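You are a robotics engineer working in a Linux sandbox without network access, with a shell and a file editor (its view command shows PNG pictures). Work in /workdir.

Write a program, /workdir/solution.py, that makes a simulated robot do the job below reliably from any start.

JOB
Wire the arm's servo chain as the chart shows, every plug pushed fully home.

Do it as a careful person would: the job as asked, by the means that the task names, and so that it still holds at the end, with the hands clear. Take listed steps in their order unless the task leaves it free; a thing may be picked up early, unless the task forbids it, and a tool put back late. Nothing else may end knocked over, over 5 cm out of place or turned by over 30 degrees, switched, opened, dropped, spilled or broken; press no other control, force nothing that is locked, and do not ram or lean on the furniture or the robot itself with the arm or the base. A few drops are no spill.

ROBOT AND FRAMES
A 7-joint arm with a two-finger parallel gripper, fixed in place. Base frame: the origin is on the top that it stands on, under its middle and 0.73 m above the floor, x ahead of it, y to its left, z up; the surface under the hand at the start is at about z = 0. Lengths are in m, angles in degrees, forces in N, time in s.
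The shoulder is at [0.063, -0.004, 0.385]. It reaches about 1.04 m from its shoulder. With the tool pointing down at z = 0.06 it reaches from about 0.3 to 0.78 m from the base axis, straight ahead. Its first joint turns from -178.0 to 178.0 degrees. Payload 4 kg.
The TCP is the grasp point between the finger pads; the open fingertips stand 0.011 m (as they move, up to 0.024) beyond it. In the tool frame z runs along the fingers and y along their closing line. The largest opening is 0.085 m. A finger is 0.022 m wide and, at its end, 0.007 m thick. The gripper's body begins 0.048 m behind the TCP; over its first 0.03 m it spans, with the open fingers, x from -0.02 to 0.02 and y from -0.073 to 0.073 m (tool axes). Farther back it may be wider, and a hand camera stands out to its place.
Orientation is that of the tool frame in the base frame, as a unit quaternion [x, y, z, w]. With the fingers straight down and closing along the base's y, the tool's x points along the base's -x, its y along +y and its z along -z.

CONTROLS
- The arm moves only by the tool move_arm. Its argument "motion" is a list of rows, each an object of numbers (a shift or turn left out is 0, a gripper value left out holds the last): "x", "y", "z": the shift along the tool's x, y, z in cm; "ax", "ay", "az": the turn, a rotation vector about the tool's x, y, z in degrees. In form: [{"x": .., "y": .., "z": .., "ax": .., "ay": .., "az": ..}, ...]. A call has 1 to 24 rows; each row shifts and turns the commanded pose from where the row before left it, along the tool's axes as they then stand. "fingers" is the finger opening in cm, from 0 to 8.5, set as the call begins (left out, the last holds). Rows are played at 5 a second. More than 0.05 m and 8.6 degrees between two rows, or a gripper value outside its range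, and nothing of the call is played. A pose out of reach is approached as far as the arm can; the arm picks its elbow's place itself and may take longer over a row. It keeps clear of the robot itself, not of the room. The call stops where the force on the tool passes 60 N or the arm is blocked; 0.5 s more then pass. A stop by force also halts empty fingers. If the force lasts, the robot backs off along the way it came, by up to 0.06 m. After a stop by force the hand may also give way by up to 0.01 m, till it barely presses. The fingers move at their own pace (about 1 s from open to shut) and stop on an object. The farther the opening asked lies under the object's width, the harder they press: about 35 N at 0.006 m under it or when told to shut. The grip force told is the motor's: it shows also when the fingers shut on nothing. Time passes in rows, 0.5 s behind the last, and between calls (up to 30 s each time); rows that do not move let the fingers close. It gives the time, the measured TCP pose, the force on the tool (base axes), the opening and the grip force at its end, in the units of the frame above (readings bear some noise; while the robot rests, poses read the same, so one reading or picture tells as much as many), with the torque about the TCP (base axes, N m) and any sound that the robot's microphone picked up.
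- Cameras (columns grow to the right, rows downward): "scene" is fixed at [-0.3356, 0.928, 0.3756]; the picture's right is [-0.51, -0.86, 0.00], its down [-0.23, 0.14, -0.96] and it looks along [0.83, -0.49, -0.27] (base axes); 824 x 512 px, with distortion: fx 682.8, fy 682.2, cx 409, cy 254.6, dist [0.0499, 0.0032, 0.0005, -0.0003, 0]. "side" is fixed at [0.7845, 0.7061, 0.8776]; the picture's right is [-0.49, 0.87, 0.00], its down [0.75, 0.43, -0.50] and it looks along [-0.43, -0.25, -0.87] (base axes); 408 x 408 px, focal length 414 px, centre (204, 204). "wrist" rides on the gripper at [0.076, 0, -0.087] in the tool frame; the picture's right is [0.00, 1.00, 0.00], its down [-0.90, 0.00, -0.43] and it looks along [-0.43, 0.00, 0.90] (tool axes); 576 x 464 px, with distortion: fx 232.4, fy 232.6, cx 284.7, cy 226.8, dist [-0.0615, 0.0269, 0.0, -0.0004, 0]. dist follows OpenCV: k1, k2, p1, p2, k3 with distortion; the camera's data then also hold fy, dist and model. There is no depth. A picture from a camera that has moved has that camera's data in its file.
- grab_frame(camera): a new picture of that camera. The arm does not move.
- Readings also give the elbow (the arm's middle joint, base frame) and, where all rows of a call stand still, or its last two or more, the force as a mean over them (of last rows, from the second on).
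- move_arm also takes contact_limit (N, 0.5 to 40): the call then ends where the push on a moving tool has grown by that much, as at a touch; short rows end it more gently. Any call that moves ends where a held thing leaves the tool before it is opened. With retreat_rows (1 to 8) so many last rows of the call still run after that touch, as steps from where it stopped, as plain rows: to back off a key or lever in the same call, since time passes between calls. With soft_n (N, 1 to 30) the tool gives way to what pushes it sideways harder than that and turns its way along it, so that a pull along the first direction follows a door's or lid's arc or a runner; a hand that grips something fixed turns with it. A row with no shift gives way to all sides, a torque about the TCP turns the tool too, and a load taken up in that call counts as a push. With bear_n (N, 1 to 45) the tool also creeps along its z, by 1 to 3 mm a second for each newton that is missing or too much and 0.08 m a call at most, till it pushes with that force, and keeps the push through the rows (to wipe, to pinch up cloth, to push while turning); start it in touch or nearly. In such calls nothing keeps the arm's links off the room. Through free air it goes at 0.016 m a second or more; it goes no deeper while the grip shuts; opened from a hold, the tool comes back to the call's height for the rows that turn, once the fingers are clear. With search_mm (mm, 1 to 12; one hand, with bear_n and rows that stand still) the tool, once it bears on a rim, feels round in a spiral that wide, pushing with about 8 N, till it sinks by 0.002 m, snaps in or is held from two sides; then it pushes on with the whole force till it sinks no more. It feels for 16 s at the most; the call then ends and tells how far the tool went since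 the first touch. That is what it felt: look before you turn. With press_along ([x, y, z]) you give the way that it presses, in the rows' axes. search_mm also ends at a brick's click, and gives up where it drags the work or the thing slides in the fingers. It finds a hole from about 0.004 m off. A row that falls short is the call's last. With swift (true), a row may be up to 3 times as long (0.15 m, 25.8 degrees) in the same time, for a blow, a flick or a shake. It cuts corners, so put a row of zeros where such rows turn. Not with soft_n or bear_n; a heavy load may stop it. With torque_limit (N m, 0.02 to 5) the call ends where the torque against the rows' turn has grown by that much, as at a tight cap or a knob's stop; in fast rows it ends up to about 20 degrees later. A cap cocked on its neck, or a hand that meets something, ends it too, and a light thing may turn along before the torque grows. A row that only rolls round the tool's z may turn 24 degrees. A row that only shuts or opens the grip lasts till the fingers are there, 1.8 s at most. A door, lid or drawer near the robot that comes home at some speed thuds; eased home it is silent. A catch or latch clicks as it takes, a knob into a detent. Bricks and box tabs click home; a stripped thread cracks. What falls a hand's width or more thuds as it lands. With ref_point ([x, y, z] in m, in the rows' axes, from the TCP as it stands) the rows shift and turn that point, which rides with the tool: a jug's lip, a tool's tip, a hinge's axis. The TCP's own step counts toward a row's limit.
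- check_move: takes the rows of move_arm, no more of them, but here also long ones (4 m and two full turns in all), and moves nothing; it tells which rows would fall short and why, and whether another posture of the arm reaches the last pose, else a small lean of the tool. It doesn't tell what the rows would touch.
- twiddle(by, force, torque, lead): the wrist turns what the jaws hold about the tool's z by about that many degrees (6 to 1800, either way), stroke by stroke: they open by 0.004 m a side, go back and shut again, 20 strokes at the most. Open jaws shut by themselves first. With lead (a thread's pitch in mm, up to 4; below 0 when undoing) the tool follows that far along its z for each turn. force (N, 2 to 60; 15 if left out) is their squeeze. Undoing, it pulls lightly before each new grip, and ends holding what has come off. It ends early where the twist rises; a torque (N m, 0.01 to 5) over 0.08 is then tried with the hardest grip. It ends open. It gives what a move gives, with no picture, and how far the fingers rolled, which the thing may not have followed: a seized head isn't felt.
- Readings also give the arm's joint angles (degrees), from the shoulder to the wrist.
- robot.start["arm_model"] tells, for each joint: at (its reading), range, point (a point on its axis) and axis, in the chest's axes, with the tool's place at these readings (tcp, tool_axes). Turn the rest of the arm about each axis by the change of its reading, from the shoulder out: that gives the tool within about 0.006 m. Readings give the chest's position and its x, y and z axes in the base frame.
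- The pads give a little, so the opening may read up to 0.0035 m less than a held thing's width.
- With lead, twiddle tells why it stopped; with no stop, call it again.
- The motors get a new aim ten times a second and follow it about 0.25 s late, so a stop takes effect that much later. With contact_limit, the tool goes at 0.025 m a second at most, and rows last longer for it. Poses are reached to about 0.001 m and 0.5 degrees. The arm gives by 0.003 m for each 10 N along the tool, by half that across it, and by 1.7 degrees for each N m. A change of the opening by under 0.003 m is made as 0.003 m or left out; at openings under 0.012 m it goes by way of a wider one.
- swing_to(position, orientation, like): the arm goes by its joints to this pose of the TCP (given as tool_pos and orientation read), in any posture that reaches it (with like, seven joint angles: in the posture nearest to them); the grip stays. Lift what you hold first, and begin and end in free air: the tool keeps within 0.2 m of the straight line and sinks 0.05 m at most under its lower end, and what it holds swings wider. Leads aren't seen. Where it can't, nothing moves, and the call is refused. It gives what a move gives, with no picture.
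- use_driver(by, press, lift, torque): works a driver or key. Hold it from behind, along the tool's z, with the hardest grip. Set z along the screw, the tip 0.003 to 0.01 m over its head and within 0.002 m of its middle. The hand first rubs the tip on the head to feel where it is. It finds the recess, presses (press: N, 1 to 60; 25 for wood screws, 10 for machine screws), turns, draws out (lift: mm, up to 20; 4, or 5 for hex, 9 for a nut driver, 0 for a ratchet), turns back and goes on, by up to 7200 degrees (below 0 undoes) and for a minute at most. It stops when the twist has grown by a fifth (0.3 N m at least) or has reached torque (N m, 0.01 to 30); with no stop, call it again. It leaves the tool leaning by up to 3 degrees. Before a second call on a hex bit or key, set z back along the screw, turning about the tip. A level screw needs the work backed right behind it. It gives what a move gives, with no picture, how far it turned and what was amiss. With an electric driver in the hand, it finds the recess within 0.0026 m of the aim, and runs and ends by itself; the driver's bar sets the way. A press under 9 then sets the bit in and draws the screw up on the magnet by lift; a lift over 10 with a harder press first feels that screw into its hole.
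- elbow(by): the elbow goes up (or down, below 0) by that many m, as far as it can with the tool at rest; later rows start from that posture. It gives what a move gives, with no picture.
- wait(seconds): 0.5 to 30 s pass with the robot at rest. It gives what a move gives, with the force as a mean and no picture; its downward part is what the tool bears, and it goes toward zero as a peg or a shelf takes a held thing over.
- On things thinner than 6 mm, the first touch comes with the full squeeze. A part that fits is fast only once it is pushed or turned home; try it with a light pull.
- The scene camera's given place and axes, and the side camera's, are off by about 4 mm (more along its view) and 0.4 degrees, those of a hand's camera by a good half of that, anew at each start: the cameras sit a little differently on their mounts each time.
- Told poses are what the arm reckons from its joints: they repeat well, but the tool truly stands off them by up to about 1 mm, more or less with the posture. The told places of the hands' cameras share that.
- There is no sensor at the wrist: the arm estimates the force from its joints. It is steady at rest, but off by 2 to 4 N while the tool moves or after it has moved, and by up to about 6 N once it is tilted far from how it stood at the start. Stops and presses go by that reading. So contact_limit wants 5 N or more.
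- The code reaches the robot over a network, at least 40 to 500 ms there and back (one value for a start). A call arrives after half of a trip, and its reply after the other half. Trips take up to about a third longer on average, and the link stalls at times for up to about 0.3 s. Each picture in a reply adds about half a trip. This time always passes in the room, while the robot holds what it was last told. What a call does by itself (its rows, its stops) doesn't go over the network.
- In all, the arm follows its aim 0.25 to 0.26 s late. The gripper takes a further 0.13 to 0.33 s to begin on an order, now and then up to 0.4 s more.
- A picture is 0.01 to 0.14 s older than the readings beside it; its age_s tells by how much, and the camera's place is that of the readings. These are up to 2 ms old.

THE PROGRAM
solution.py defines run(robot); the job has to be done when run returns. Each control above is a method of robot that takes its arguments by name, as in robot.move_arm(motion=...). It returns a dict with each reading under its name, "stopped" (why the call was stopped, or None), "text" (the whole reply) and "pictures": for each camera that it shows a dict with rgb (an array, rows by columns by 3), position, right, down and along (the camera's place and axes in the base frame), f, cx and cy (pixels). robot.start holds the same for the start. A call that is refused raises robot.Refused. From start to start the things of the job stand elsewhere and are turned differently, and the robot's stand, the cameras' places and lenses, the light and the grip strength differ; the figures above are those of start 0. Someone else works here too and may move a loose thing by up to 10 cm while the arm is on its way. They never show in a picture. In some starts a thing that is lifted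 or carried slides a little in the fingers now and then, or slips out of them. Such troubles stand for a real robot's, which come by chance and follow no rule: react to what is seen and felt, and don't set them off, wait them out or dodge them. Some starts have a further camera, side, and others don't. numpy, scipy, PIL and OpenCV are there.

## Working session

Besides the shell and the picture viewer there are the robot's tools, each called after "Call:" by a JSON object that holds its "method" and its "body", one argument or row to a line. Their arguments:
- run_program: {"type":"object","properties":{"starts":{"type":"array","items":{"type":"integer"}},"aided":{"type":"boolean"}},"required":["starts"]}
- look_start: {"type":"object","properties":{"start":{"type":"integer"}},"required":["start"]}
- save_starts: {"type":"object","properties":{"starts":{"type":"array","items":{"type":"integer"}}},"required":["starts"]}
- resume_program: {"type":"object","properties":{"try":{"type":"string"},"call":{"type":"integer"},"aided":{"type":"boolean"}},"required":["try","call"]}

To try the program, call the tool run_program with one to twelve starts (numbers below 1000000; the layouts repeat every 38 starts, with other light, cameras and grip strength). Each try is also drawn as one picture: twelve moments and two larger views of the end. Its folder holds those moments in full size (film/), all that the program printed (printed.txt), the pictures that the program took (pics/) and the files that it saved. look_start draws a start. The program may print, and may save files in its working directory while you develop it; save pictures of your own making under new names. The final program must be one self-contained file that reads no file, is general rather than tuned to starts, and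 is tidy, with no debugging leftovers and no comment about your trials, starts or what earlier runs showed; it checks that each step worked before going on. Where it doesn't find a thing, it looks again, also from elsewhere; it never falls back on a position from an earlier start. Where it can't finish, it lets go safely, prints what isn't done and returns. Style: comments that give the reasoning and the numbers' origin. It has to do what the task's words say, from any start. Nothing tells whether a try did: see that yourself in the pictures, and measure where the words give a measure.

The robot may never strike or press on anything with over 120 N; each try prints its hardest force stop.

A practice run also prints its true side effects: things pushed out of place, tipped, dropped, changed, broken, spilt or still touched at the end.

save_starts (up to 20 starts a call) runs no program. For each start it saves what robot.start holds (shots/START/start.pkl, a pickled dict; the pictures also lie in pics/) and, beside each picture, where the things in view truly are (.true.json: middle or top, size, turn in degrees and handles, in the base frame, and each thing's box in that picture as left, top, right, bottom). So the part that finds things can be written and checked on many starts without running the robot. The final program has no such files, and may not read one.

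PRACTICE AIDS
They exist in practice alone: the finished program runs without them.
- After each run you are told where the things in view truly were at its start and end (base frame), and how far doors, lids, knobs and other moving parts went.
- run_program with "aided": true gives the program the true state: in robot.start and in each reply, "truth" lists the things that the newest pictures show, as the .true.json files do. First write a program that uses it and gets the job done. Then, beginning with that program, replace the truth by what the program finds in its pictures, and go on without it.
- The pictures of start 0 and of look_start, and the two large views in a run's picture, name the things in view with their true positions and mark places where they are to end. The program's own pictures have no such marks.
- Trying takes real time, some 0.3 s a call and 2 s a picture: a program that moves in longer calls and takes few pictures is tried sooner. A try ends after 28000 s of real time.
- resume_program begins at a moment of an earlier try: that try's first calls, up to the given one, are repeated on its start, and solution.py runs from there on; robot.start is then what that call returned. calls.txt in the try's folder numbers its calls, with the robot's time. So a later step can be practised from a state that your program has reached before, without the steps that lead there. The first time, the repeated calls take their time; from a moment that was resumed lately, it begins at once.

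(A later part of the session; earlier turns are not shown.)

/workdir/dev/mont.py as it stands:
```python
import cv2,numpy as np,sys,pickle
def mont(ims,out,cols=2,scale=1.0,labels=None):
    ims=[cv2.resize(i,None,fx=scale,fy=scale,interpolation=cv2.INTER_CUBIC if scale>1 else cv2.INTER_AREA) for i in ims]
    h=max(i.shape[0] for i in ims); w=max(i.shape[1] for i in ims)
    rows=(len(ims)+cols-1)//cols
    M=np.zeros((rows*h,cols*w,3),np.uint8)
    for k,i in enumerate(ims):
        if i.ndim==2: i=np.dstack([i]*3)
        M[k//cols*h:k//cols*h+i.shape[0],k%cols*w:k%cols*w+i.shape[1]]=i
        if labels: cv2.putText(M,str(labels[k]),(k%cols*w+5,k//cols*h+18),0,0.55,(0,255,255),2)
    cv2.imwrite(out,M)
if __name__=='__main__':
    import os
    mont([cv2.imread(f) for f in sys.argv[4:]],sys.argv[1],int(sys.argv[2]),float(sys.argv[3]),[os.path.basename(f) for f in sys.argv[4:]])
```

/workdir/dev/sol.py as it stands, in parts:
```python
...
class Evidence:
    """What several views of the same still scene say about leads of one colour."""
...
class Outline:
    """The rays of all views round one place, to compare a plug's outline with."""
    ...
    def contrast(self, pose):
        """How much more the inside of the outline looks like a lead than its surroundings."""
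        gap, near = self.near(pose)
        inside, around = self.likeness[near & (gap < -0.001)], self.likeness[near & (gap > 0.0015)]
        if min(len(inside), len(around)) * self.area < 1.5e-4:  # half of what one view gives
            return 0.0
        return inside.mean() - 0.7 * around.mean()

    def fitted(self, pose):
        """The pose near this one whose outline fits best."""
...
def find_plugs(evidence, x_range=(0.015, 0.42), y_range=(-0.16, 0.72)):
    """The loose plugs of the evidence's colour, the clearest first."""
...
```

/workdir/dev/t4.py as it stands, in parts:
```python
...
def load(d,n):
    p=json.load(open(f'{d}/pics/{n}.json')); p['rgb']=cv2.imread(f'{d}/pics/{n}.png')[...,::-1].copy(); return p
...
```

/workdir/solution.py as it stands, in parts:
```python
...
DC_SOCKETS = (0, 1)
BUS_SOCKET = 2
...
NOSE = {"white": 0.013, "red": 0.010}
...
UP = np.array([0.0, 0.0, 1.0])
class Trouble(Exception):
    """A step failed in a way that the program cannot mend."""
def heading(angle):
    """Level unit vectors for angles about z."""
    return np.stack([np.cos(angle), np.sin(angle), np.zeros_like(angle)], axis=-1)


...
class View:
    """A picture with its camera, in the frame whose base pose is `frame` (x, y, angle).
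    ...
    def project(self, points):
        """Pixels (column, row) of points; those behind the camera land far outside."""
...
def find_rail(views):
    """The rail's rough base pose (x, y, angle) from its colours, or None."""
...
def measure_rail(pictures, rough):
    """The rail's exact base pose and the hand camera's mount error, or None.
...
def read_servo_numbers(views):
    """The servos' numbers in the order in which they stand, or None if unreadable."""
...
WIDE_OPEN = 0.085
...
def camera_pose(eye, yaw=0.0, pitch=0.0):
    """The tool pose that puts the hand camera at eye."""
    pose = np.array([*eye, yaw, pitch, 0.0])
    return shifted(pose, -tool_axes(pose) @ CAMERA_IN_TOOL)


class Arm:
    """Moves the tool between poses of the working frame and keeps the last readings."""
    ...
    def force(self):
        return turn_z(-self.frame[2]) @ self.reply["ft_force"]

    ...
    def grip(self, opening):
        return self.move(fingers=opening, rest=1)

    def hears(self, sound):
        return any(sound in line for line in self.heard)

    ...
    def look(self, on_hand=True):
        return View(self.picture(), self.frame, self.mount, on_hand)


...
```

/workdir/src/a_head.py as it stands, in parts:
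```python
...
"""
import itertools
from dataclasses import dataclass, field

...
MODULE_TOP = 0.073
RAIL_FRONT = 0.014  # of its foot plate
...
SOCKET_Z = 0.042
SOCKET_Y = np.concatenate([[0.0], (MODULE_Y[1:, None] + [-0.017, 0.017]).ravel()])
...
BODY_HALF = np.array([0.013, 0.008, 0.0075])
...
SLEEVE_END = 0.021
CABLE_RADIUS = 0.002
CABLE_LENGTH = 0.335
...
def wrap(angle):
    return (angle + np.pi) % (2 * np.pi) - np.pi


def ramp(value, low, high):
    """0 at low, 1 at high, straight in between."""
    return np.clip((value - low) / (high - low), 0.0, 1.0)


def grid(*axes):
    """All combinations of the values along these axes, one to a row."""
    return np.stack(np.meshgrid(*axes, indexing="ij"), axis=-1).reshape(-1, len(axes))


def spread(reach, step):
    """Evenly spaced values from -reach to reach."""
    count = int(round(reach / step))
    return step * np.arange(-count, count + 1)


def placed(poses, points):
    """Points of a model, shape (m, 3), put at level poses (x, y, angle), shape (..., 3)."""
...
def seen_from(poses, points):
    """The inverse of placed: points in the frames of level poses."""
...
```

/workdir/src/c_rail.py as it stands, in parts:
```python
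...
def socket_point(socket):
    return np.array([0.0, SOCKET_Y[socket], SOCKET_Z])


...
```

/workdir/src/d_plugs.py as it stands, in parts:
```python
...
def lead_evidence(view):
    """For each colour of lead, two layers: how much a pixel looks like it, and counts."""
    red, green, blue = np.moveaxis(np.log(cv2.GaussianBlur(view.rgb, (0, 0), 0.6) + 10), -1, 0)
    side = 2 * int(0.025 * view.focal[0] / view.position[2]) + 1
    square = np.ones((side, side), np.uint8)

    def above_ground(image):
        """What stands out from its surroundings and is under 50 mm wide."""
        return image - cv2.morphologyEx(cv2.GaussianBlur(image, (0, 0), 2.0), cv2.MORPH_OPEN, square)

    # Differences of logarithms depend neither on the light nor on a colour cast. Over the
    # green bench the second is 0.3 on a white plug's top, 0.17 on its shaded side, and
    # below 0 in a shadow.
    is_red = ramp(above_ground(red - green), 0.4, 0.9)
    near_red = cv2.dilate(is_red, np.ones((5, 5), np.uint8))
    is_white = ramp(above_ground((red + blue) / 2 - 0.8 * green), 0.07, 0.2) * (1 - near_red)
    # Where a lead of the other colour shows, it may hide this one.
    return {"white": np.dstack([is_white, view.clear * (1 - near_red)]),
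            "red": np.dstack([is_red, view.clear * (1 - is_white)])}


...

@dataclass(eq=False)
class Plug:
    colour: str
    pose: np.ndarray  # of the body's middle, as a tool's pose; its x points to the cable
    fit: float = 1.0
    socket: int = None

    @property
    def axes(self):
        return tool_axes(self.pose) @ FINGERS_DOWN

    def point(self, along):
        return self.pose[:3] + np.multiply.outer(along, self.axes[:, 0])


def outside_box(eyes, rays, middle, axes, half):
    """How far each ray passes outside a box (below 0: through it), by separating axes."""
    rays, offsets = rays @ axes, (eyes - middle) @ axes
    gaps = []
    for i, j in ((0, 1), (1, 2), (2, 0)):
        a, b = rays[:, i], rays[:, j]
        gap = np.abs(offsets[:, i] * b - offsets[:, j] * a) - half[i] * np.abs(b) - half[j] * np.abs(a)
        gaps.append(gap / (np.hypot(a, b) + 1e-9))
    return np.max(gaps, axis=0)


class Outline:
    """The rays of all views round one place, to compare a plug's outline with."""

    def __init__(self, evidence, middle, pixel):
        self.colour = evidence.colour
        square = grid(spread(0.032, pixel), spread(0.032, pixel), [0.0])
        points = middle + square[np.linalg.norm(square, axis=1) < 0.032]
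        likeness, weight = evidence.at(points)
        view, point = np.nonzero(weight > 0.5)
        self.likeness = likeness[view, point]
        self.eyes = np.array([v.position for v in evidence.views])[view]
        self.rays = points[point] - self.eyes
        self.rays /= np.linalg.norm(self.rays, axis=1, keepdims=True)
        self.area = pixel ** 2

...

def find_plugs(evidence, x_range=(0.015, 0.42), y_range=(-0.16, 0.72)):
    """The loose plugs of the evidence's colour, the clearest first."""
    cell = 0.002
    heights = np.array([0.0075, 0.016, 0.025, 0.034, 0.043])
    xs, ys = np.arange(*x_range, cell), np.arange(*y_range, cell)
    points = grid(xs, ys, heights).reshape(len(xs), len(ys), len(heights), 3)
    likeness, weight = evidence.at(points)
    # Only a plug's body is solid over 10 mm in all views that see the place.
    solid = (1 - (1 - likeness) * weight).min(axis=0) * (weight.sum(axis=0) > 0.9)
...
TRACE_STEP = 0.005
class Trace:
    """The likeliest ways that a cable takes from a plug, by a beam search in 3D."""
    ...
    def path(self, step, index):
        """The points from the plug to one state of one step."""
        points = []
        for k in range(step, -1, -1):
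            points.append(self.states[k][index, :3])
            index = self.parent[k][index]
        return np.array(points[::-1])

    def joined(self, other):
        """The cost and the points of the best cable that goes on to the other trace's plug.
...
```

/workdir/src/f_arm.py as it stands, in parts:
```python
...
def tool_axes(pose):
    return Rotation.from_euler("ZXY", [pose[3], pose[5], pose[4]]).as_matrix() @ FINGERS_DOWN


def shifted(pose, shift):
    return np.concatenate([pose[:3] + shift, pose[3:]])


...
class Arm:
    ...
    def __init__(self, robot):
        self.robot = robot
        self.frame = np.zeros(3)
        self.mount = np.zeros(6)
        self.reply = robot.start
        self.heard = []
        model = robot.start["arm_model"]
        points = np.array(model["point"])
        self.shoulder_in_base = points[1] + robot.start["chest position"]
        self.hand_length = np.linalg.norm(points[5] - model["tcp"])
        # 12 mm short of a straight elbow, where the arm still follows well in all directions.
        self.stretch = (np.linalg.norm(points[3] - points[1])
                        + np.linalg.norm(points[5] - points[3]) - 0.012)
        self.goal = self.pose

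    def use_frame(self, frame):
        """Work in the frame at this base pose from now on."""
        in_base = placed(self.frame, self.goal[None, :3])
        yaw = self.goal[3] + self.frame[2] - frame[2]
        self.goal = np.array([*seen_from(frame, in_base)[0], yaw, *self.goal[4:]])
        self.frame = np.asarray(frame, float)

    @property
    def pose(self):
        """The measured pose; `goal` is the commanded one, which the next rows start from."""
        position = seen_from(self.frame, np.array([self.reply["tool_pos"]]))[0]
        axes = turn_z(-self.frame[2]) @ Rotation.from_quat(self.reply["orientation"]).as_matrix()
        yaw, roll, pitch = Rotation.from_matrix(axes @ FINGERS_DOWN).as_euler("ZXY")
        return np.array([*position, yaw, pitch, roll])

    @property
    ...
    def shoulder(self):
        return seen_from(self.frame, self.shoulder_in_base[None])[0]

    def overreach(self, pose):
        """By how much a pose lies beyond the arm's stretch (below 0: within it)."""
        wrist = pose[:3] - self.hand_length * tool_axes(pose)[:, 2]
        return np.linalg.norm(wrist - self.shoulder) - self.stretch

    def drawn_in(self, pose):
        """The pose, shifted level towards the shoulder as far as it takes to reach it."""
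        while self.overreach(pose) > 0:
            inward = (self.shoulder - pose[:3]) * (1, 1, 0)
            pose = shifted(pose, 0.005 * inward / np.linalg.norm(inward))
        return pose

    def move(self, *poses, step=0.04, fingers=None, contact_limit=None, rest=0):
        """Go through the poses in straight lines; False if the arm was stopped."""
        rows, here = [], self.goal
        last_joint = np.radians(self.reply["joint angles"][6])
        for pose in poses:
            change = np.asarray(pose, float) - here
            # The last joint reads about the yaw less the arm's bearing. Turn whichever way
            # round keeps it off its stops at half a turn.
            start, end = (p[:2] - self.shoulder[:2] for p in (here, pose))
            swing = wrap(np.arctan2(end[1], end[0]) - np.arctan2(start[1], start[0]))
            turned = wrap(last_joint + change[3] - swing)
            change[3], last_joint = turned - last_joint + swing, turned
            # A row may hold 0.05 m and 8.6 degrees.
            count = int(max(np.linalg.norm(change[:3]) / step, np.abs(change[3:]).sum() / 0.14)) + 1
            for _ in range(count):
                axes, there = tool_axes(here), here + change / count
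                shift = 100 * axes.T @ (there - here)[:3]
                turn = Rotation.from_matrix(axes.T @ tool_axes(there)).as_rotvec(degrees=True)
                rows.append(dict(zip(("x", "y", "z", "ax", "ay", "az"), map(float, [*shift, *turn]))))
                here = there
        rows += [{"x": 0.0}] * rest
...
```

View /workdir/v/b.png

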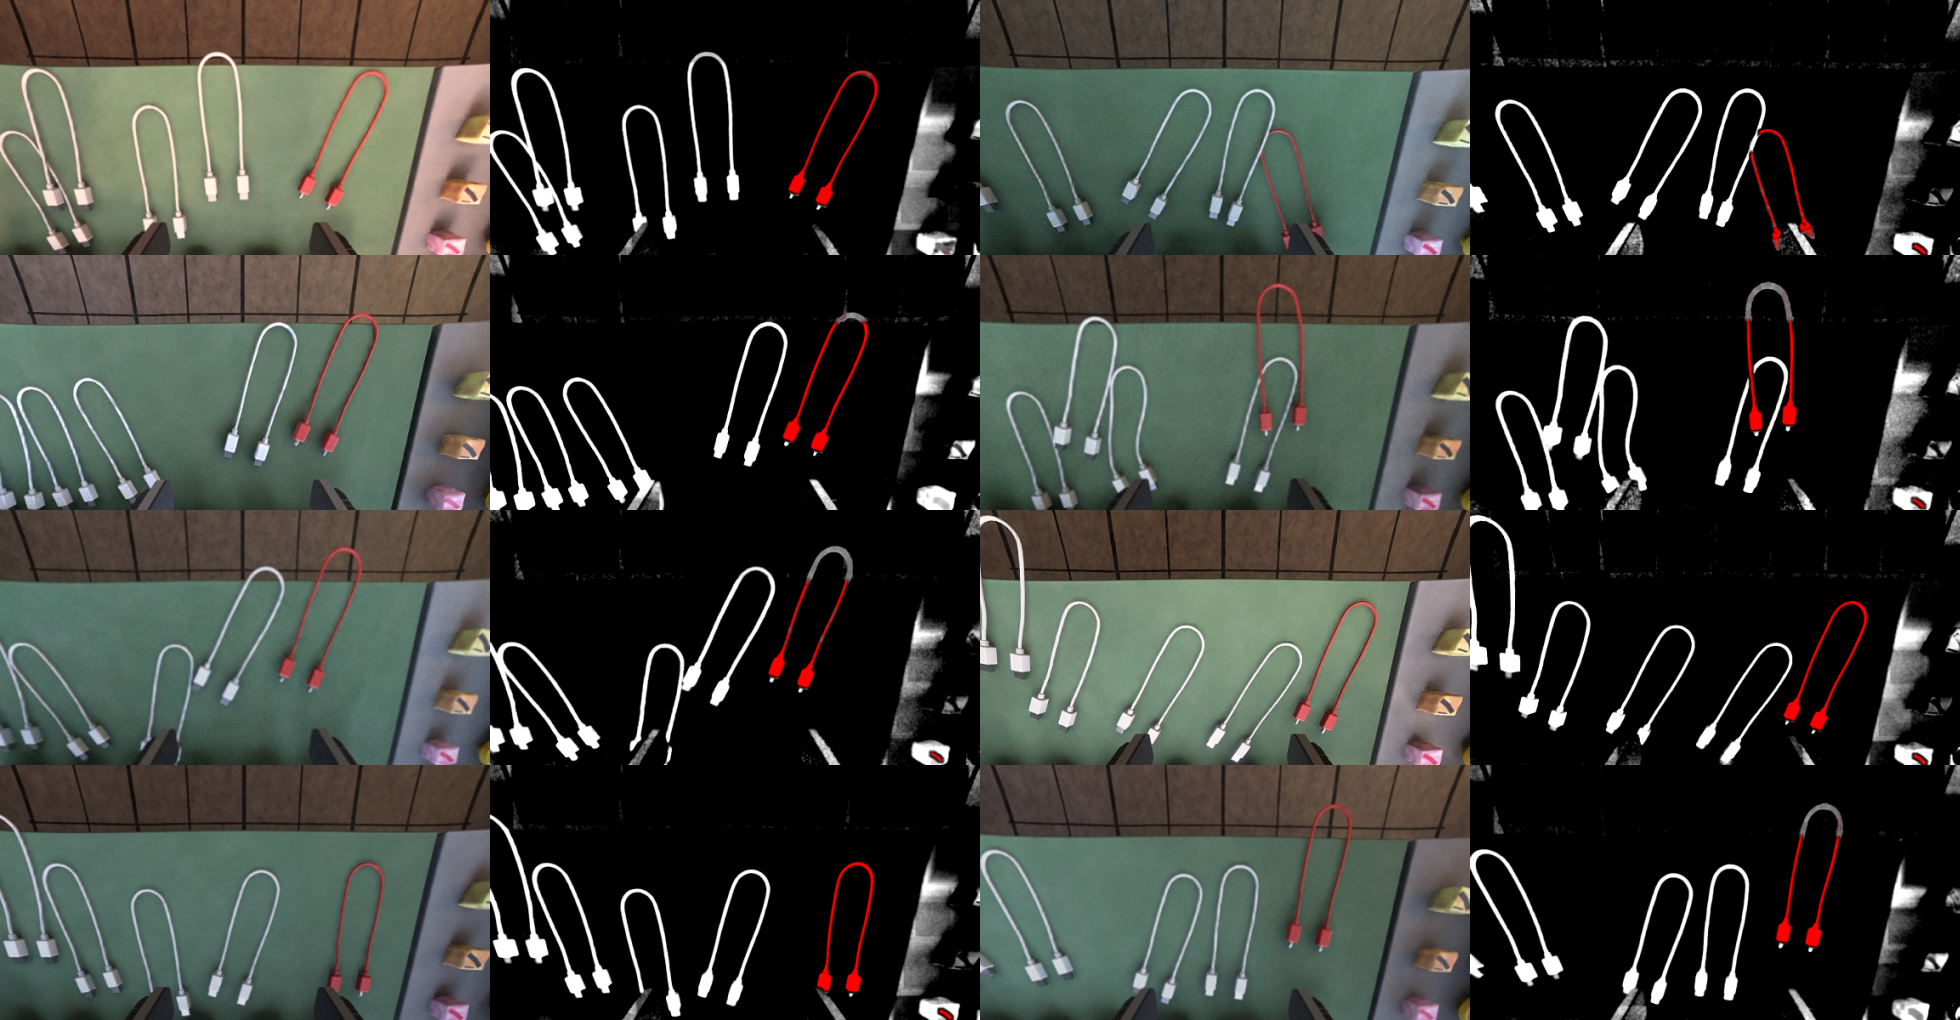

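```bash
cd /workdir && python - <<'E'
s=open('src/d_plugs.py').read()
s=s.replace('''    is_red = ramp(above_ground(red - green), 0.4, 0.9)
''','''    # The red lead is 0.8 to 1.1 redder than the bench, a white one 0.3, a brown floor 0.45.
    redder = red - green - np.percentile(red - green, 15)
    is_red = ramp(redder, 0.45, 0.8) * ramp(above_ground(redder), 0.1, 0.25)
''')
s=s.replace('''    # Differences of logarithms depend neither on the light nor on a colour cast. Over the
    # green bench the second is 0.3 on a white plug's top, 0.17 on its shaded side, and
    # below 0 in a shadow.
''','''    # Differences of logarithms depend neither on the light nor on a colour cast.
''')
s=s.replace('''    is_white = ramp(above''','''    # Paler and less green than the bench: 0.3 on a plug's top, 0.17 on its shaded side.
    is_white = ramp(above''')
s=s.replace("y_range=(-0.16, 0.72)","y_range=(-0.13, 0.72)")
s+='''

@dataclass(eq=False)
class Lead:
    plugs: tuple
    cable: np.ndarray  # from the first plug's sleeve to the second's
    cost: float

    def cable_from(self, plug):
        return self.cable if plug is self.plugs[0] else self.cable[::-1]

    def mate(self, plug):
        return self.plugs[plug is self.plugs[0]]

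    @property
    def sockets(self):
        return {plug.socket for plug in self.plugs} - {None}

    def lies_like(self, other):
        gaps = distance.cdist(*([plug.pose[:3] for plug in lead.plugs] for lead in (self, other)))
        return gaps.min(axis=1).max() < 0.006


def pair_up(evidence, plugs, known):
    """The leads that explain the plugs best, taken all together.

    Where two readings are about as good, a lead that was known to lie so keeps its ends.
    """
    traces = [Trace(evidence, plug, CABLE_LENGTH / 2 + 2 * TRACE_STEP) for plug in plugs]
    leads, costs = {}, {}
    for i, j in itertools.combinations(range(len(plugs)), 2):
        cost, cable = traces[i].joined(traces[j])
        lead = leads[i, j] = Lead((plugs[i], plugs[j]), cable, cost)
        costs[i, j] = cost - 10 * any(lead.lies_like(other) for other in known)

    @functools.cache
    def best(rest):
        if len(rest) < 2:
            return 40.0 * len(rest), []
        first, others = rest[0], rest[1:]
        cost, pairs = best(others)
        choices = [(cost + 40.0, pairs)]  # a clear cable costs 8 to 20
        for other in others:
            cost, pairs = best(tuple(k for k in others if k != other))
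            choices.append((cost + costs[first, other], pairs + [(first, other)]))
        return min(choices)

    return [leads[pair] for pair in best(tuple(range(len(plugs))))[1]]
'''
open('src/d_plugs.py','w').write(s)
s=open('src/a_head.py').read()
s=s.replace("import itertools\n","import functools\nimport itertools\n").replace("from dataclasses import dataclass, field","from dataclasses import dataclass")
open('src/a_head.py','w').write(s)

s=open('src/f_arm.py').read()
s=s.replace('''    def drawn_in(self, pose):''','''    def last_joint(self, pose):
        """The last joint's angle at a pose: it follows the yaw less the arm's bearing."""
        start, end = (p[:2] - self.shoulder[:2] for p in (self.goal, pose))
        swing = wrap(np.arctan2(end[1], end[0]) - np.arctan2(start[1], start[0]))
        return np.radians(self.reply["joint angles"][6]) + pose[3] - self.goal[3] - swing

    def reaches(self, pose):
        return self.overreach(pose) <= 0 and abs(self.last_joint(pose)) < np.radians(165)

    def drawn_in(self, pose):''')
a=s.index('        last_joint = np.radians(self.reply["joint angles"][6])\n        for pose'); b=s.index('            # A row may hold')
s=s[:a]+'''        for pose in poses:
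            change = pose - here
'''+s[b:]
s=s.replace('''        self.goal = np.array([*seen_from(frame, in_base)[0], yaw, *self.goal[4:]])
        self.frame = np.asarray(frame, float)
''','''        self.goal = np.array([*seen_from(frame, in_base)[0], yaw, *self.goal[4:]])
        self.frame = np.asarray(frame, float)
        # Count the yaw so that turning it to 0 keeps the last joint off its stops.
        ahead = self.last_joint(np.array([0.0, SOCKET_Y[5], 0.0, 0.0]))
        self.goal[3] += ahead - wrap(ahead)
''')
s=s.replace('''        return np.array([*position, yaw, pitch, roll])
''','''        return np.array([*position, self.goal[3] + wrap(yaw - self.goal[3]), pitch, roll])
''')
s=s.replace('''        self.goal = self.pose

    def use_frame''','''        self.goal = np.zeros(6)
        self.goal = self.pose

    def use_frame''')
open('src/f_arm.py','w').write(s)
E
git mv 2>/dev/null; mv src/f_arm.py src/bb_arm.py 2>/dev/null; mv src/bb_arm.py src/e_arm.py
cat > src/f_plan.py <<'E'


# ---------------------------------------------------------------------------- planning

FINGERTIP = 0.0235  # beyond the TCP, at the openings used here
# The hand's outline at heights above the fingertips: its half width across the closing
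# line, and how far it stands out beyond a pad along that line.
HAND_HEIGHTS = np.array([0.0, 0.025, 0.037, 0.044, 0.050, 0.070, 0.087])
HAND_ACROSS = np.array([0.011, 0.011, 0.0135, 0.0135, 0.0195, 0.0195, 0.0375])
HAND_BEYOND = np.array([0.007, 0.010, 0.016, 0.025, 0.033, 0.045, 0.050])
RAIL_EDGES = np.vstack([grid([x], np.arange(-0.05, 0.58, 0.004), [z])
                        for x, z in ((RAIL_FRONT, 0.008), (0.0, 0.03), (0.0, 0.052), (0.0, MODULE_TOP))])


@dataclass
class Grasp:
    pose: np.ndarray
    opening: float
    cost: float
    width: float = 2 * BODY_HALF[1]  # of what the pads close on


def hand_pose(point, yaw, pitch, roll, opening, lowest=0.002):
    """The tool pose with the fingertips round a point, and no corner of them under `lowest`."""
    pose = np.array([*point, yaw, pitch, roll])
    dip = 0.011 * abs(np.sin(pitch)) + (opening / 2 + 0.007) * abs(np.sin(roll))
    # 2.5 mm under a plug's axis the tips hold it well and still pass over cables on the bench.
    pose[2] = max(point[2] - 0.0025, dip + lowest)
    return shifted(pose, -FINGERTIP * tool_axes(pose)[:, 2])


def plug_points(plug):
    """Points on a plug's upper edges, from its nose to its sleeve."""
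    local = np.vstack([grid(spread(0.013, 0.0065), spread(0.008, 0.008), [0.0075]),
                       grid([-0.025, -0.019, 0.019], spread(0.005, 0.005), [0.004])])
    return plug.pose[:3] + local @ plug.axes.T


class Surroundings:
    """What may be in the way of one plug: hard things, and cables that give way."""

    def __init__(self, leads, lead, plug):
        plugs = [other for each in leads for other in each.plugs if other is not plug]
        self.hard = np.vstack([RAIL_EDGES] + [plug_points(other) for other in plugs])
        own = lead.cable_from(plug)[round(0.12 / TRACE_STEP):]
        self.cables = np.vstack([own] + [each.cable for each in leads if each is not lead])
        # Traced heights are good to about 2 mm; what is that low lies on the bench.
        self.cables[self.cables[:, 2] < 0.0055, 2] = CABLE_RADIUS

    def clearances(self, pose, opening):
        """The gaps from the hand to hard things, and from the jaws to cables."""
        gaps = []
        for points, beyond, radius in ((self.hard, HAND_BEYOND, 0.0),
                                       (self.cables, np.full_like(HAND_BEYOND, 0.007), CABLE_RADIUS)):
            x, y, z = ((points - pose[:3]) @ tool_axes(pose)).T
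            height = FINGERTIP - z + radius
            beside = np.maximum(np.abs(x) - np.interp(height, HAND_HEIGHTS, HAND_ACROSS),
                                np.abs(y) - opening / 2 - np.interp(height, HAND_HEIGHTS, beyond))
            gaps.append(np.where(height < -0.0005, 1.0, beside - radius).min())
        return gaps

    def over_nose(self, plug):
        """How far the plug must be drawn back before it can rise without hooking a cable."""
        x, y, z = ((self.cables - plug.pose[:3]) @ plug.axes).T
        over = (np.abs(y) < 0.014) & (z > 0.0) & (x > -0.032) & (x < 0.0)
        return (x[over] + 0.036).max(initial=0.0)

    def carry_height(self, start, end):
        """A height for a plug's axis that takes it over all cables between two places."""
        way = np.linspace(start[:2], end[:2], 30)
        near = distance.cdist(self.cables[:, :2], way).min(axis=1) < 0.045
        return np.clip(self.cables[near, 2].max(initial=0.0) + 0.022, SOCKET_Z + 0.004, 0.085)


def seat_pose(arm, plug, grasp, socket):
    """The tool pose that has the grasped plug home in a socket, or None if there is none."""
    in_hand = (plug.pose[:3] - grasp.pose[:3]) @ tool_axes(grasp.pose) * (1, 0, 1)
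    home = socket_point(socket) + (BODY_HALF[0], 0, 0)
    # The red plug's pin is round, so the hand may lean about it to reach farther.
    for roll in np.radians([0, -6, 6, -12, 12, -18, 18, -24, 24] if plug.colour == "red" else [0]):
        pose = np.array([*home, 0.0, grasp.pose[4] - plug.pose[4], roll])
        pose = shifted(pose, -tool_axes(pose) @ in_hand)
        x, _, z = (np.array([0.0, home[1], MODULE_TOP]) - pose[:3]) @ tool_axes(pose)
        clears_module = -x - np.interp(FINGERTIP - z, HAND_HEIGHTS, HAND_ACROSS) > 0.002
        if clears_module and arm.reaches(shifted(pose, (0.04, 0, 0))):
            return pose
    return None


def plan_pick(arm, around, plug, socket):
    """The best grasp that takes the plug from where it lies into the socket, or None."""
    grasps = []
    for roll, pitch, along, opening in itertools.product(
            np.radians([0, -8, 8, -15, 15]), np.radians([0, -6, -12]), (0.004, 0.008, 0.012), (0.032, 0.025)):
        cost = 3 * abs(roll) + abs(pitch) + 20 * along + 20 * (0.032 - opening)
        if any(cost > grasp.cost for grasp in grasps):
            continue
        pose = hand_pose(plug.point(along), plug.pose[3], plug.pose[4] + pitch, roll, opening)
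        gap = min(around.clearances(pose, opening))
        grasp = Grasp(pose, opening, cost + 100 * max(0.006 - gap, 0))
        if gap > 0.0015 and arm.reaches(pose) and seat_pose(arm, plug, grasp, socket) is not None:
            grasps.append(grasp)
    return min(grasps, key=lambda grasp: grasp.cost, default=None)


def holds_for_shift(arm, around, lead, plug):
    """Ways to take hold of a plug or of the cable behind it, the best first."""
    cable = lead.cable_from(plug)
    places = [(plug.point(along), plug.pose[3], 2 * BODY_HALF[1], 5 * abs(along))
              for along in (0.003, -0.008, 0.015)]
    for step in range(3, 17, 2):
        tangent = cable[step + 2] - cable[step - 2]
        places.append((cable[step], np.arctan2(tangent[1], tangent[0]), 2 * CABLE_RADIUS, 0.3 + 0.03 * step))
    grasps = []
    for (point, yaw, width, cost), skew in itertools.product(places, np.radians([0, -25, 25])):
        yaw = wrap(2 * (yaw + skew)) / 2  # either way round will do
        opening = width + 0.014 + 0.026 * abs(skew)
        for roll, pitch in itertools.product(np.radians([0, -8, 8, -15, 15]), np.radians([0, -15, 15, -30, 30])):
            pose = hand_pose(point, yaw, pitch, roll, opening, lowest=0.0003)
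            if arm.reaches(pose):
                gap = min(around.clearances(pose, opening))
                tilt = 2 * abs(roll) + abs(pitch) + abs(skew)
                grasps.append(Grasp(pose, opening, cost + tilt + 100 * max(0.005 - gap, 0), width))
    return sorted(grasps, key=lambda grasp: grasp.cost)


def plan_shift(arm, around, lead, plug, socket):
    """A hold, and a pose to drag it to, that leave the plug free to be picked; or None."""
    places = []
    for dx, dy, turn in grid(spread(0.09, 0.015), spread(0.09, 0.015), [0.0, 0.5, 1.0]):
        yaw = plug.pose[3] - turn * np.clip(plug.pose[3], -np.pi / 2, np.pi / 2)
        moved = Plug(plug.colour, np.array([plug.pose[0] + dx, plug.pose[1] + dy, BODY_HALF[2], yaw, 0, 0]))
        x, y = moved.pose[:2]
        pose = hand_pose(moved.point(0.004), yaw, 0, 0, 0.032)
        slack = CABLE_LENGTH - np.linalg.norm(moved.point(SLEEVE_END) - lead.cable_from(plug)[-1])
        if not (0.05 < x < 0.21 and -0.03 < y < 0.59) or np.hypot(dx, dy) < 0.02 or slack < 0.08:
            continue
        gap = min(*around.clearances(pose, 0.032),
                  distance.cdist(plug_points(moved)[:, :2], np.vstack([around.hard, around.cables])[:, :2]).min())
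        cost = (6 * np.hypot(dx, dy) + 0.2 * abs(yaw - plug.pose[3]) + 0.3 * abs(yaw)
                + 60 * max(0.015 - gap, 0) + 20 * max(arm.overreach(pose) + 0.015, 0))
        places.append((cost, moved))
    places.sort(key=lambda place: place[0])
    plans = []
    for grasp in holds_for_shift(arm, around, lead, plug)[:6]:
        held = seen_from(plug.pose[[0, 1, 3]], grasp.pose[None, :3])
        for cost, moved in places[:40]:
            end = np.array([*placed(moved.pose[[0, 1, 3]], held)[0], *grasp.pose[3:]])
            end[3] += moved.pose[3] - plug.pose[3]
            gaps = np.array([around.clearances(pose, grasp.width) for pose in np.linspace(grasp.pose, end, 8)])
            if arm.reaches(end) and gaps[:, 0].min() > 0:
                plans.append((grasp.cost + cost + 0.15 * np.sum(gaps[:, 1] < 0), grasp, end))
    return min(plans, key=lambda plan: plan[0])[1:] if plans else None
E
python - <<'E'
import pickle,sys
sys.path.insert(0,'/workdir/dev')
from lib import *
ims=[]
for r in ('005','007'):
    L=pickle.load(open(f'/workdir/runs/{r}_start0/log.pkl','rb'))
    for k,e in enumerate(L):
        if e['w']<0.02: ims.append(e['pic']['rgb'][190:350,215:355,::-1].copy())
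print(len(ims))
mont(ims[:10],'/workdir/v/a.png',5,2.6)
E
```

```text
14
```

View /workdir/v/a.png

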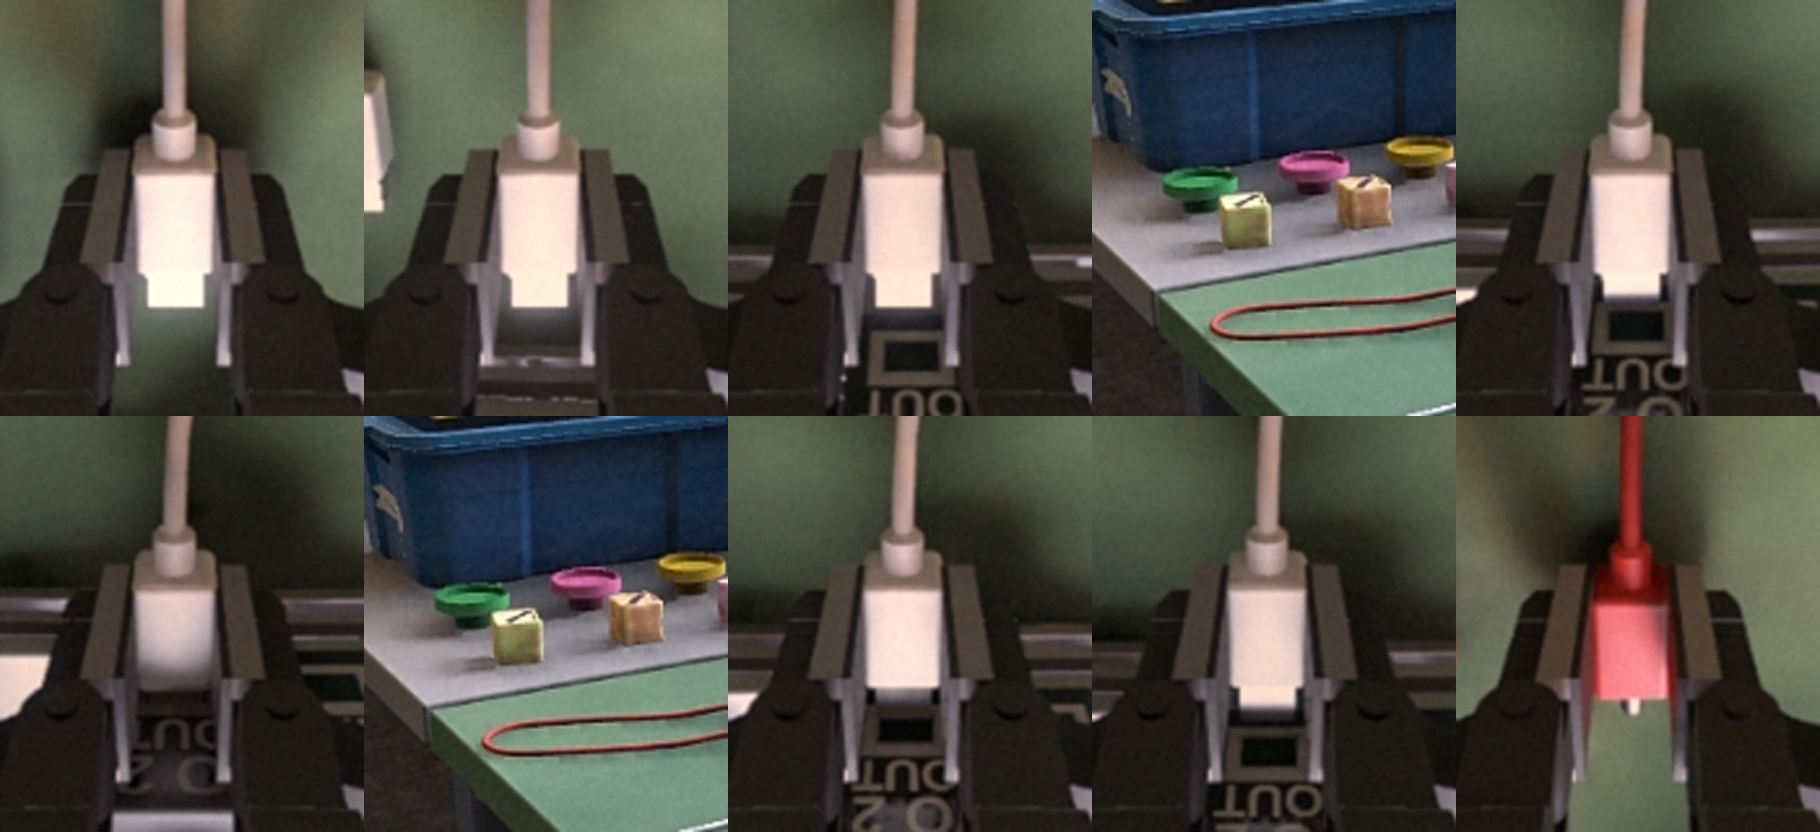

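```bash
cd /workdir && cat > src/g_job.py <<'E'


# ---------------------------------------------------------------------------- the job

class Retry(Exception):
    """A step did not work out; the hand is empty, and a new look will tell how to go on."""


def locate_rail(arm):
    """Find the rail, work in its frame from then on, and return the servos' numbers."""
    views = [View(picture, on_hand=name == "wrist") for name, picture in arm.robot.start["pictures"].items()]
    rough = find_rail(views)
    high = arm.goal.copy()
    high[2] = max(high[2], 0.33)  # the fingers pass over the chart, which is 0.265 m high
    arm.move(arm.drawn_in(high), fingers=WIDE_OPEN)
    bearing = np.arctan2(high[1], high[0])
    for swing in np.radians([0, 45, -45, -90, 90]):
        if rough is not None:
            break
        arm.move(np.array([*(0.5 * heading(bearing + swing) + 0.4 * UP), high[3] + swing, 0, 0]))
        views.append(View(arm.picture()))
        rough = find_rail(views)
    if rough is None:
        raise Trouble("the rail of modules is not to be seen")
    arm.use_frame(rough)
    for x, y in ((0.09, 0.25), (0.09, 0.10), (0.17, 0.20), (0.03, 0.35)):
        arm.move(arm.drawn_in(camera_pose((x, y, 0.41))))
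        arm.reply = arm.robot.elbow(by=0.3)
        rough = find_rail([View(arm.picture())])
        if rough is None:
            continue
        arm.use_frame(rough)
        pictures = []
        for y, yaw in zip(np.linspace(0.06, 0.46, 5), np.radians([30, -30, 0, 30, -30])):
            # From 0.21 m, half way between above and in front.
            eye = (0, y, SOCKET_Z) + 0.21 * np.sqrt(0.5) * (heading(yaw) + UP)
            arm.move(arm.drawn_in(camera_pose(eye, yaw, np.radians(25))))
            pictures.append(arm.picture())
        measured = measure_rail(pictures, rough)
        if measured is None:
            continue
        arm.use_frame(measured[0])
        arm.mount = measured[1]
        numbers = read_servo_numbers([View(picture, *measured) for picture in pictures])
        if numbers is not None:
            return numbers
    raise Trouble("the sockets or the servos' numbers could not be made out")


def connections(numbers):
    """The chart's leads in its order: a name, the colour and the two sockets."""
    servo_in = {number: BUS_SOCKET + 1 + 2 * place for place, number in enumerate(numbers)}
    chart = [("battery DC to controller DC", "red", DC_SOCKETS),
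             ("BUS to 1 IN", "white", (BUS_SOCKET, servo_in[1]))]
    return chart + [(f"{n} OUT to {n + 1} IN", "white", (servo_in[n] + 1, servo_in[n + 1])) for n in (1, 2, 3)]


def slide_in_hand(before, after, plug):
    """How far a held plug's sleeve has moved across the hand camera's view."""
    corners = before.project(plug.pose[:3] + grid([0.004, 0.026], [-0.007, 0.007], [0.004]) @ plug.axes.T)
    (left, top), (right, bottom) = corners.min(axis=0).astype(int), corners.max(axis=0).astype(int) + 1
    patch = before.rgb[top:bottom, left:right, 0]
    match = cv2.matchTemplate(after.rgb[top - 24:bottom + 24, left - 2:right + 2, 0], patch,
                              cv2.TM_CCOEFF_NORMED).max(axis=1)
    if match.max() < 0.6:
        return np.inf
    return abs(np.argmax(match) - 24) * np.linalg.norm(plug.pose[:3] - before.position) / before.focal[1]


class Job:
    # The hand camera's place and the hand's pitch in degrees: a row straight over the
    # sockets and a row over the bench's edge, so that most places are seen from three sides.
    SURVEY = [(0.05, 0.04, 0.30, -10), (0.24, 0.13, 0.32, -3), (0.05, 0.26, 0.30, -10),
              (0.24, 0.39, 0.32, -3), (0.05, 0.48, 0.30, -10)]

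    def __init__(self, arm, chart):
        self.arm, self.chart = arm, chart
        self.seated = {}  # socket: the plug that snapped into it
        self.leads = []
        self.setbacks = 0  # since the last plug went in

    # -- looking

    def survey(self):
        """Find all five leads anew; if one is missing, look again from between the places."""
        arm, views = self.arm, []
        for offset in ((0, 0, 0), (0.06, 0.09, -0.04), (0.03, -0.10, 0.03)):
            places = self.SURVEY if arm.goal[1] < 0.26 else self.SURVEY[::-1]
            views = views[-len(places):] if self.setbacks % 2 else []
            for *eye, pitch in places:
                pose = arm.drawn_in(camera_pose(np.add(eye, offset), 0.0, np.radians(pitch)))
                arm.move(pose, fingers=WIDE_OPEN)
                views.append(arm.look())
            leads = []
            for colour in ("red", "white"):
                evidence = Evidence(views, colour)
                plugs = [plug for plug in self.seated.values() if plug.colour == colour]
                loose = [plug for plug in find_plugs(evidence)
                         if all(np.linalg.norm(plug.pose[:3] - other.pose[:3]) > 0.02 for other in plugs)]
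                leads += pair_up(evidence, plugs + loose, self.leads)
            if len(leads) == len(self.chart):
                break
        self.leads = leads

    def look_closely(self, plug, pose):
        """The plug as two near views show it; the second is from over the grasp's pose."""
        arm, axes = self.arm, tool_axes(pose)
        over = shifted(pose, -0.085 * axes[:, 2])  # the open fingers stay above the modules
        aside = min((shifted(over, 0.06 * side * axes[:, 1] + 0.015 * UP) for side in (-1, 1)), key=arm.overreach)
        views = []
        for place in (aside, over):
            arm.move(arm.drawn_in(place))
            views.append(arm.look())
        outline = Outline(Evidence(views, plug.colour), plug.pose[:3], 0.001)
        pose = outline.fitted(plug.pose)
        if outline.contrast(pose) < 0.55 or np.linalg.norm((pose - plug.pose)[:2]) > 0.006:
            raise Retry("the plug is no longer where it was seen")
        if pose[2] < BODY_HALF[2] + 0.002:
            pose[[2, 4, 5]] = BODY_HALF[2], 0.0, 0.0
        return Plug(plug.colour, pose)

    # -- handling

    def take(self, grasp):
        arm = self.arm
        back = -tool_axes(grasp.pose)[:, 2]
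        arm.move(shifted(grasp.pose, 0.075 * back), fingers=grasp.opening, rest=2)
        arm.move(shifted(grasp.pose, 0.035 * back))
        landed = arm.move(grasp.pose, contact_limit=10)
        if landed:
            arm.grip(0.0)
        if not landed or not grasp.width - 0.0035 < arm.opening < grasp.width + 0.002:
            self.let_go(grasp.opening)
            raise Retry("the fingers did not close on the lead alone")

    def let_go(self, opening):
        """Open no wider than needed, and leave along the fingers."""
        arm = self.arm
        arm.grip(opening)
        arm.move(shifted(arm.goal, -0.1 * tool_axes(arm.goal)[:, 2]))

    def shift(self, lead, plug, socket):
        """Drag a plug along the bench to where it can be picked."""
        plan = plan_shift(self.arm, Surroundings(self.leads, lead, plug), lead, plug, socket)
        if plan is None:
            raise Retry("no way to get at the plug")
        grasp, end = plan
        self.look_closely(plug, grasp.pose)
        self.take(grasp)
        self.arm.move(shifted(grasp.pose, 0.002 * UP))
        self.arm.move(shifted(end, 0.002 * UP), contact_limit=12)
        self.let_go(grasp.opening)

    def plug_in(self, lead, seen, socket):
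        arm, around = self.arm, Surroundings(self.leads, lead, seen)
        plug = self.look_closely(seen, plan_pick(arm, around, seen, socket).pose)
        grasp = plan_pick(arm, around, plug, socket) or plan_pick(arm, around, seen, socket)
        seat = seat_pose(arm, plug, grasp, socket)
        self.take(grasp)
        grasp.pose = arm.pose
        seat = seat_pose(arm, plug, grasp, socket)
        gripped = arm.look(on_hand=False)
        free = arm.drawn_in(shifted(arm.goal, around.over_nose(plug) * plug.axes[:, 0] + 0.001 * UP))
        front = shifted(seat, (NOSE[plug.colour] + 0.012, 0, 0))
        rise = around.carry_height(free, front)
        way = [free, shifted(free, max(rise - plug.pose[2], 0) * UP), shifted(front, (rise - SOCKET_Z) * UP), front]
        arm.move(*way, step=0.02)
        if arm.opening < 0.01:
            self.let_go(0.026)
            raise Retry("the plug slipped out of the fingers")
        if slide_in_hand(gripped, arm.look(on_hand=False), plug) < 0.0015 and self.push_home(seat, plug.colour):
            self.seated[socket] = Plug(plug.colour, np.array([BODY_HALF[0], SOCKET_Y[socket], SOCKET_Z, 0, 0, seat[5]]),
                                       socket=socket)
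            self.let_go(0.026)
            return
        # Lay it back where it was, to take it afresh.
        arm.move(*way[::-1][:-1], shifted(free, 0.015 * UP), step=0.02)
        arm.move(free, contact_limit=6)
        self.let_go(grasp.opening)
        raise Retry("the plug did not sit right in the fingers")

    def push_home(self, seat, colour):
        """Push the held plug in till it snaps. True if it did, and then the arm is unloaded."""
        arm, nose = self.arm, NOSE[colour]
        # The socket takes a nose that is up to 2 mm off.
        for dy, dz in ((0, 0), (0, 0.003), (0, -0.003), (0.0025, 0), (-0.0025, 0), (0, 0.0055)):
            aim = shifted(seat, (0, dy, dz))
            arm.move(shifted(aim, (nose + 0.005, 0, 0)), step=0.01)
            aim[1:3] += (arm.goal - arm.pose)[1:3]
            idle = arm.force[0]
            # The arm gives 0.75 mm for each N: 11 mm too far makes 15 N on the socket's rim.
            arm.move(shifted(aim, (nose - 0.011, 0, 0)), step=0.004)
            snapped = arm.hears("snap")
            if seat[0] + nose - arm.pose[0] > 0.003:
                for push in (18, 23, 27, 31, 35):
                    if not snapped:
                        arm.move(shifted(arm.goal, (-0.0007 * max(push - (arm.force[0] - idle), 2), 0, 0)), step=0.004)
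                        snapped = arm.hears("snap")
            if snapped:
                aim[0] = arm.pose[0]
                arm.move(aim, step=0.005)
                return True
            arm.move(shifted(aim, (nose + 0.005, 0, 0)), step=0.008)
        return False

    # -- deciding

    def next_move(self, colour, sockets):
        """The lead, its plug and the socket to go on with, and whether it can be picked."""
        begun = [lead for lead in self.leads if lead.sockets & set(sockets)]
        if begun:
            socket, = set(sockets) - set(self.seated)
            choices = [(0.0, begun[0], plug, socket) for plug in begun[0].plugs if plug.socket is None]
        elif not set(sockets) & set(self.seated):
            choices = []
            for lead in self.leads:
                if lead.plugs[0].colour == colour and not lead.sockets:
                    # The left plug goes left, so the loop is not twisted. The one that has
                    # farther to go is first: it pulls the other along and does not push it.
                    ends = list(zip(sorted(lead.plugs, key=lambda plug: plug.pose[1]), sorted(sockets)))
                    ways = [abs(plug.pose[1] - SOCKET_Y[socket]) for plug, socket in ends]
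                    choices += [(sum(ways) - 0.1 * way, lead, *end) for way, end in zip(ways, ends)]
        else:
            choices = []
        ranked = []
        for cost, lead, plug, socket in choices:
            grasp = plan_pick(self.arm, Surroundings(self.leads, lead, plug), plug, socket)
            ranked.append((cost + (0.15 if grasp is None else 0.05 * grasp.cost), lead, plug, socket, grasp is not None))
        if not ranked:
            raise Retry("the lead was not found")
        return min(ranked, key=lambda choice: choice[0])[1:]

    def missing(self):
        return [line for line in self.chart if not set(line[2]) <= set(self.seated)]

    def work(self):
        while True:
            self.survey()
            if not self.missing():
                return
            name, colour, sockets = self.missing()[0]
            try:
                lead, plug, socket, pickable = self.next_move(colour, sockets)
                if pickable:
                    self.plug_in(lead, plug, socket)
                    self.setbacks = 0
                    continue
                self.shift(lead, plug, socket)
            except Retry as reason:
                print(f"{name}: {reason}")
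            self.setbacks += 1
            if self.setbacks > 8:
                raise Trouble(f"{name} would not go in")


def run(robot):
    arm = Arm(robot)
    job = None
    try:
        job = Job(arm, connections(locate_rail(arm)))
        job.work()
        print("All five leads are plugged in.")
    except Trouble as reason:
        print(f"Stopped: {reason}.")
E
cat > dev/hook.py <<'E'


# ---- development hooks
import pickle as _pk, time as _tm, traceback as _tb
_run=run
def run(robot):
    L=dict(pics=[],ev=[]); F=open('trace.txt','w'); st={'truth':None,'clock':0}
    def say(*a):
        F.write('%6.1f '%st['clock']+' '.join(str(x) for x in a)+'\n'); F.flush()
    def f6(p): return '(%.1f %.1f %.1f|%.0f %.0f %.0f)'%(*(np.array(p[:3])*1e3),*np.degrees(p[3:6]))
    def picture(self):
        o=self.robot.grab_frame(camera='wrist'); p=o['pictures']['wrist']
        st['truth']=o.get('truth')
        L['pics'].append(dict({k:v for k,v in p.items() if k!='rgb'},truth=o.get('truth'),frame=self.frame.copy(),mount=self.mount.copy(),tool=self.pose,opening=self.opening,clock=st['clock']))
        return p
    Arm.picture=picture
    om=Arm.move
    def move(self,*poses,**k):
        r=om(self,*poses,**k); st['clock']=self.reply['clock']
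        if st.get('verbose') or not r or self.heard or np.linalg.norm(self.pose[:3]-self.goal[:3])>0.004:
            say('   mv',f6(self.goal),'at',f6(self.pose),'F',np.round(self.force,1),'w %.1f'%(self.opening*1e3),self.reply['stopped'] or '',self.heard or '')
        return r
    Arm.move=move
    def wrapm(cls,name,fn):
        o=getattr(cls,name)
        def w(self,*a,**k):
            n0=len(L['pics']); t=_tm.process_time()
            if name=='push_home': st['verbose']=True
            try: r=o(self,*a,**k)
            except Retry as e:
                say(name,'RETRY',e,'pics',n0,len(L['pics'])); raise
            finally: st['verbose']=False
            fn(self,a,r,n0,_tm.process_time()-t); return r
        setattr(cls,name,w)
    def sv(self,a,r,n0,t):
        L['ev'].append(dict(kind='survey',pics=(n0,len(L['pics'])),seated={k:(p.colour,p.pose) for k,p in self.seated.items()},leads=[([(p.colour,p.pose,p.socket,p.fit) for p in l.plugs],l.cable,l.cost) for l in self.leads]))
        say('survey',len([e for e in L['ev'] if e['kind']=='survey'])-1,'pics',n0,len(L['pics']),'cpu %.0f'%t,'costs',[round(l.cost) for l in self.leads],[sorted(l.sockets) for l in self.leads if l.sockets])
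    wrapm(Job,'survey',sv)
    def lc(self,a,r,n0,t):
        L['ev'].append(dict(kind='close',pics=(n0,len(L['pics'])),colour=r.colour,guess=a[0].pose,pose=r.pose)); say(' close',f6(r.pose),'pics',n0)
    wrapm(Job,'look_closely',lc)
    wrapm(Job,'next_move',lambda self,a,r,n0,t: say('next',r[1].colour,f6(r[1].pose),'->',r[2],'pick' if r[3] else 'SHIFT'))
    wrapm(Job,'take',lambda self,a,r,n0,t: say(' take',f6(a[0].pose),'open %.0f cost %.2f w %.1f'%(a[0].opening*1e3,a[0].cost,self.arm.opening*1e3)))
    wrapm(Job,'push_home',lambda self,a,r,n0,t: say(' push',f6(a[0]),r))
    wrapm(Job,'plug_in',lambda *a: None)
    wrapm(Job,'shift',lambda self,a,r,n0,t: say(' shifted to',f6(self.arm.goal)))
    g=globals(); os_=g['slide_in_hand']
    def sl(*a):
        r=os_(*a); say(' slide',np.round(np.array(r)*1e3,1),'pic',len(L['pics'])-1); return r
    g['slide_in_hand']=sl
    try: _run(robot)
    except Exception:
        say(_tb.format_exc()); print('CRASH')
    finally: _pk.dump(L,open('log.pkl','wb'))
E
cat > mk.sh <<'E'
cd /workdir
if [ "$1" = final ]; then cat src/[a-y]_*.py > solution.py; else cat src/[a-y]_*.py dev/hook.py > solution.py; fi
python -m pyflakes solution.py 2>/dev/null; python -c "import ast;ast.parse(open('solution.py').read())"
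E
sh mk.sh; ls src; cd dev; python t7.py | grep -v BAD | cut -c1-200
```

```text
a_head.py
b_view.py
c_rail.py
d_plugs.py
e_arm.py
f_plan.py
g_job.py
009_start0 10 / 10 mean [ 0.4 -0.5  1.  -0.4  0.2 -1.7  0.9] sd [0.7 0.9 0.6 1.  2.3 4.4 0.1] minfit 0.62 t 8.3
     9/490(67) 8/490(67) 8/440(67) 11/999(68) 9/999(68) 11/999(68) 9/999(68) 9/440(67) | 12/999(66) 12/999(66) | 
009_start16 10 / 10 mean [ 0.2  0.5  0.5  0.5 -0.6 -0.1  0.9] sd [0.7 0.3 0.5 0.7 1.5 2.5 0. ] minfit 0.92 t 7.6
     11/999(67) 8/999(68) 8/999(68) 11/999(67) 9/999(67) 9/806(67) 9/806(67) 9/999(67) | 18/999(68) 18/999(68) | 
009_start23 10 / 10 mean [ 0.6  0.1  0.5 -0.5 -0.6 -1.2  1. ] sd [0.3 0.4 0.3 1.7 1.9 4.  0. ] minfit 0.94 t 13.1
     8/362(68) 8/999(67) 9/137(68) 9/362(68) 7/541(68) 8/137(68) 7/767(68) 8/999(67) 999/6107(0) | 12/999(67) 12/999(67) | 
009_start29 10 / 10 mean [-0.2 -0.7  1.  -0.1 -0.2 -1.3  0.9] sd [0.5 0.5 0.8 0.8 1.4 4.7 0. ] minfit 0.9 t 12.4
     9/200(68) 8/999(68) 8/999(68) 8/386(68) 8/200(68) 11/999(67) 11/999(67) 9/437(68) 999/13120(0) | 10/999(67) 10/999(67) | 
009_start3 10 / 10 mean [ 1.2 -1.1  1.3 -0.9  0.4 -2.6  0.9] sd [0.5 0.5 0.5 1.6 3.2 4.7 0. ] minfit 0.9 t 11.9
     9/122(67) 7/35(67) 7/999(67) 7/999(67) 9/35(67) 7/122(67) 9/999(67) 9/999(67) | 12/999(67) 12/999(67) | 
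009_start33 9 / 10 mean [-1.4 -0.6  1.1 -0.9  0.4 -0.5  0.9] sd [0.4 0.6 1.1 0.9 2.2 4.6 0. ] minfit 0.84 t 8.5
     10/999(67) 10/999(67) 9/999(68) 9/999(68) 8/999(68) 8/999(68) 8/999(68) 8/999(68) | 11/999(67) 11/999(67) | 
009_start6 10 / 10 mean [ 0.9  0.6  1.2  0.7 -1.1 -2.5  0.9] sd [0.5 0.3 0.6 1.8 2.6 4.1 0. ] minfit 0.89 t 9.1
     10/834(67) 8/995(68) 10/995(67) 8/834(68) 8/999(68) 8/999(68) 8/999(68) 8/999(68) | 11/999(67) 11/999(67) | 
009_start9 10 / 10 mean [ 0.  -1.4  0.8  0.8  0.7 -3.6  0.9] sd [0.6 0.4 0.6 1.1 2.1 3.8 0. ] minfit 0.92 t 11.7
     9/999(67) 10/999(67) 9/999(67) 10/999(67) 8/797(68) 8/530(67) 8/797(67) 8/530(68) 999/24670(0) | 12/999(67) 12/999(67) | 
```

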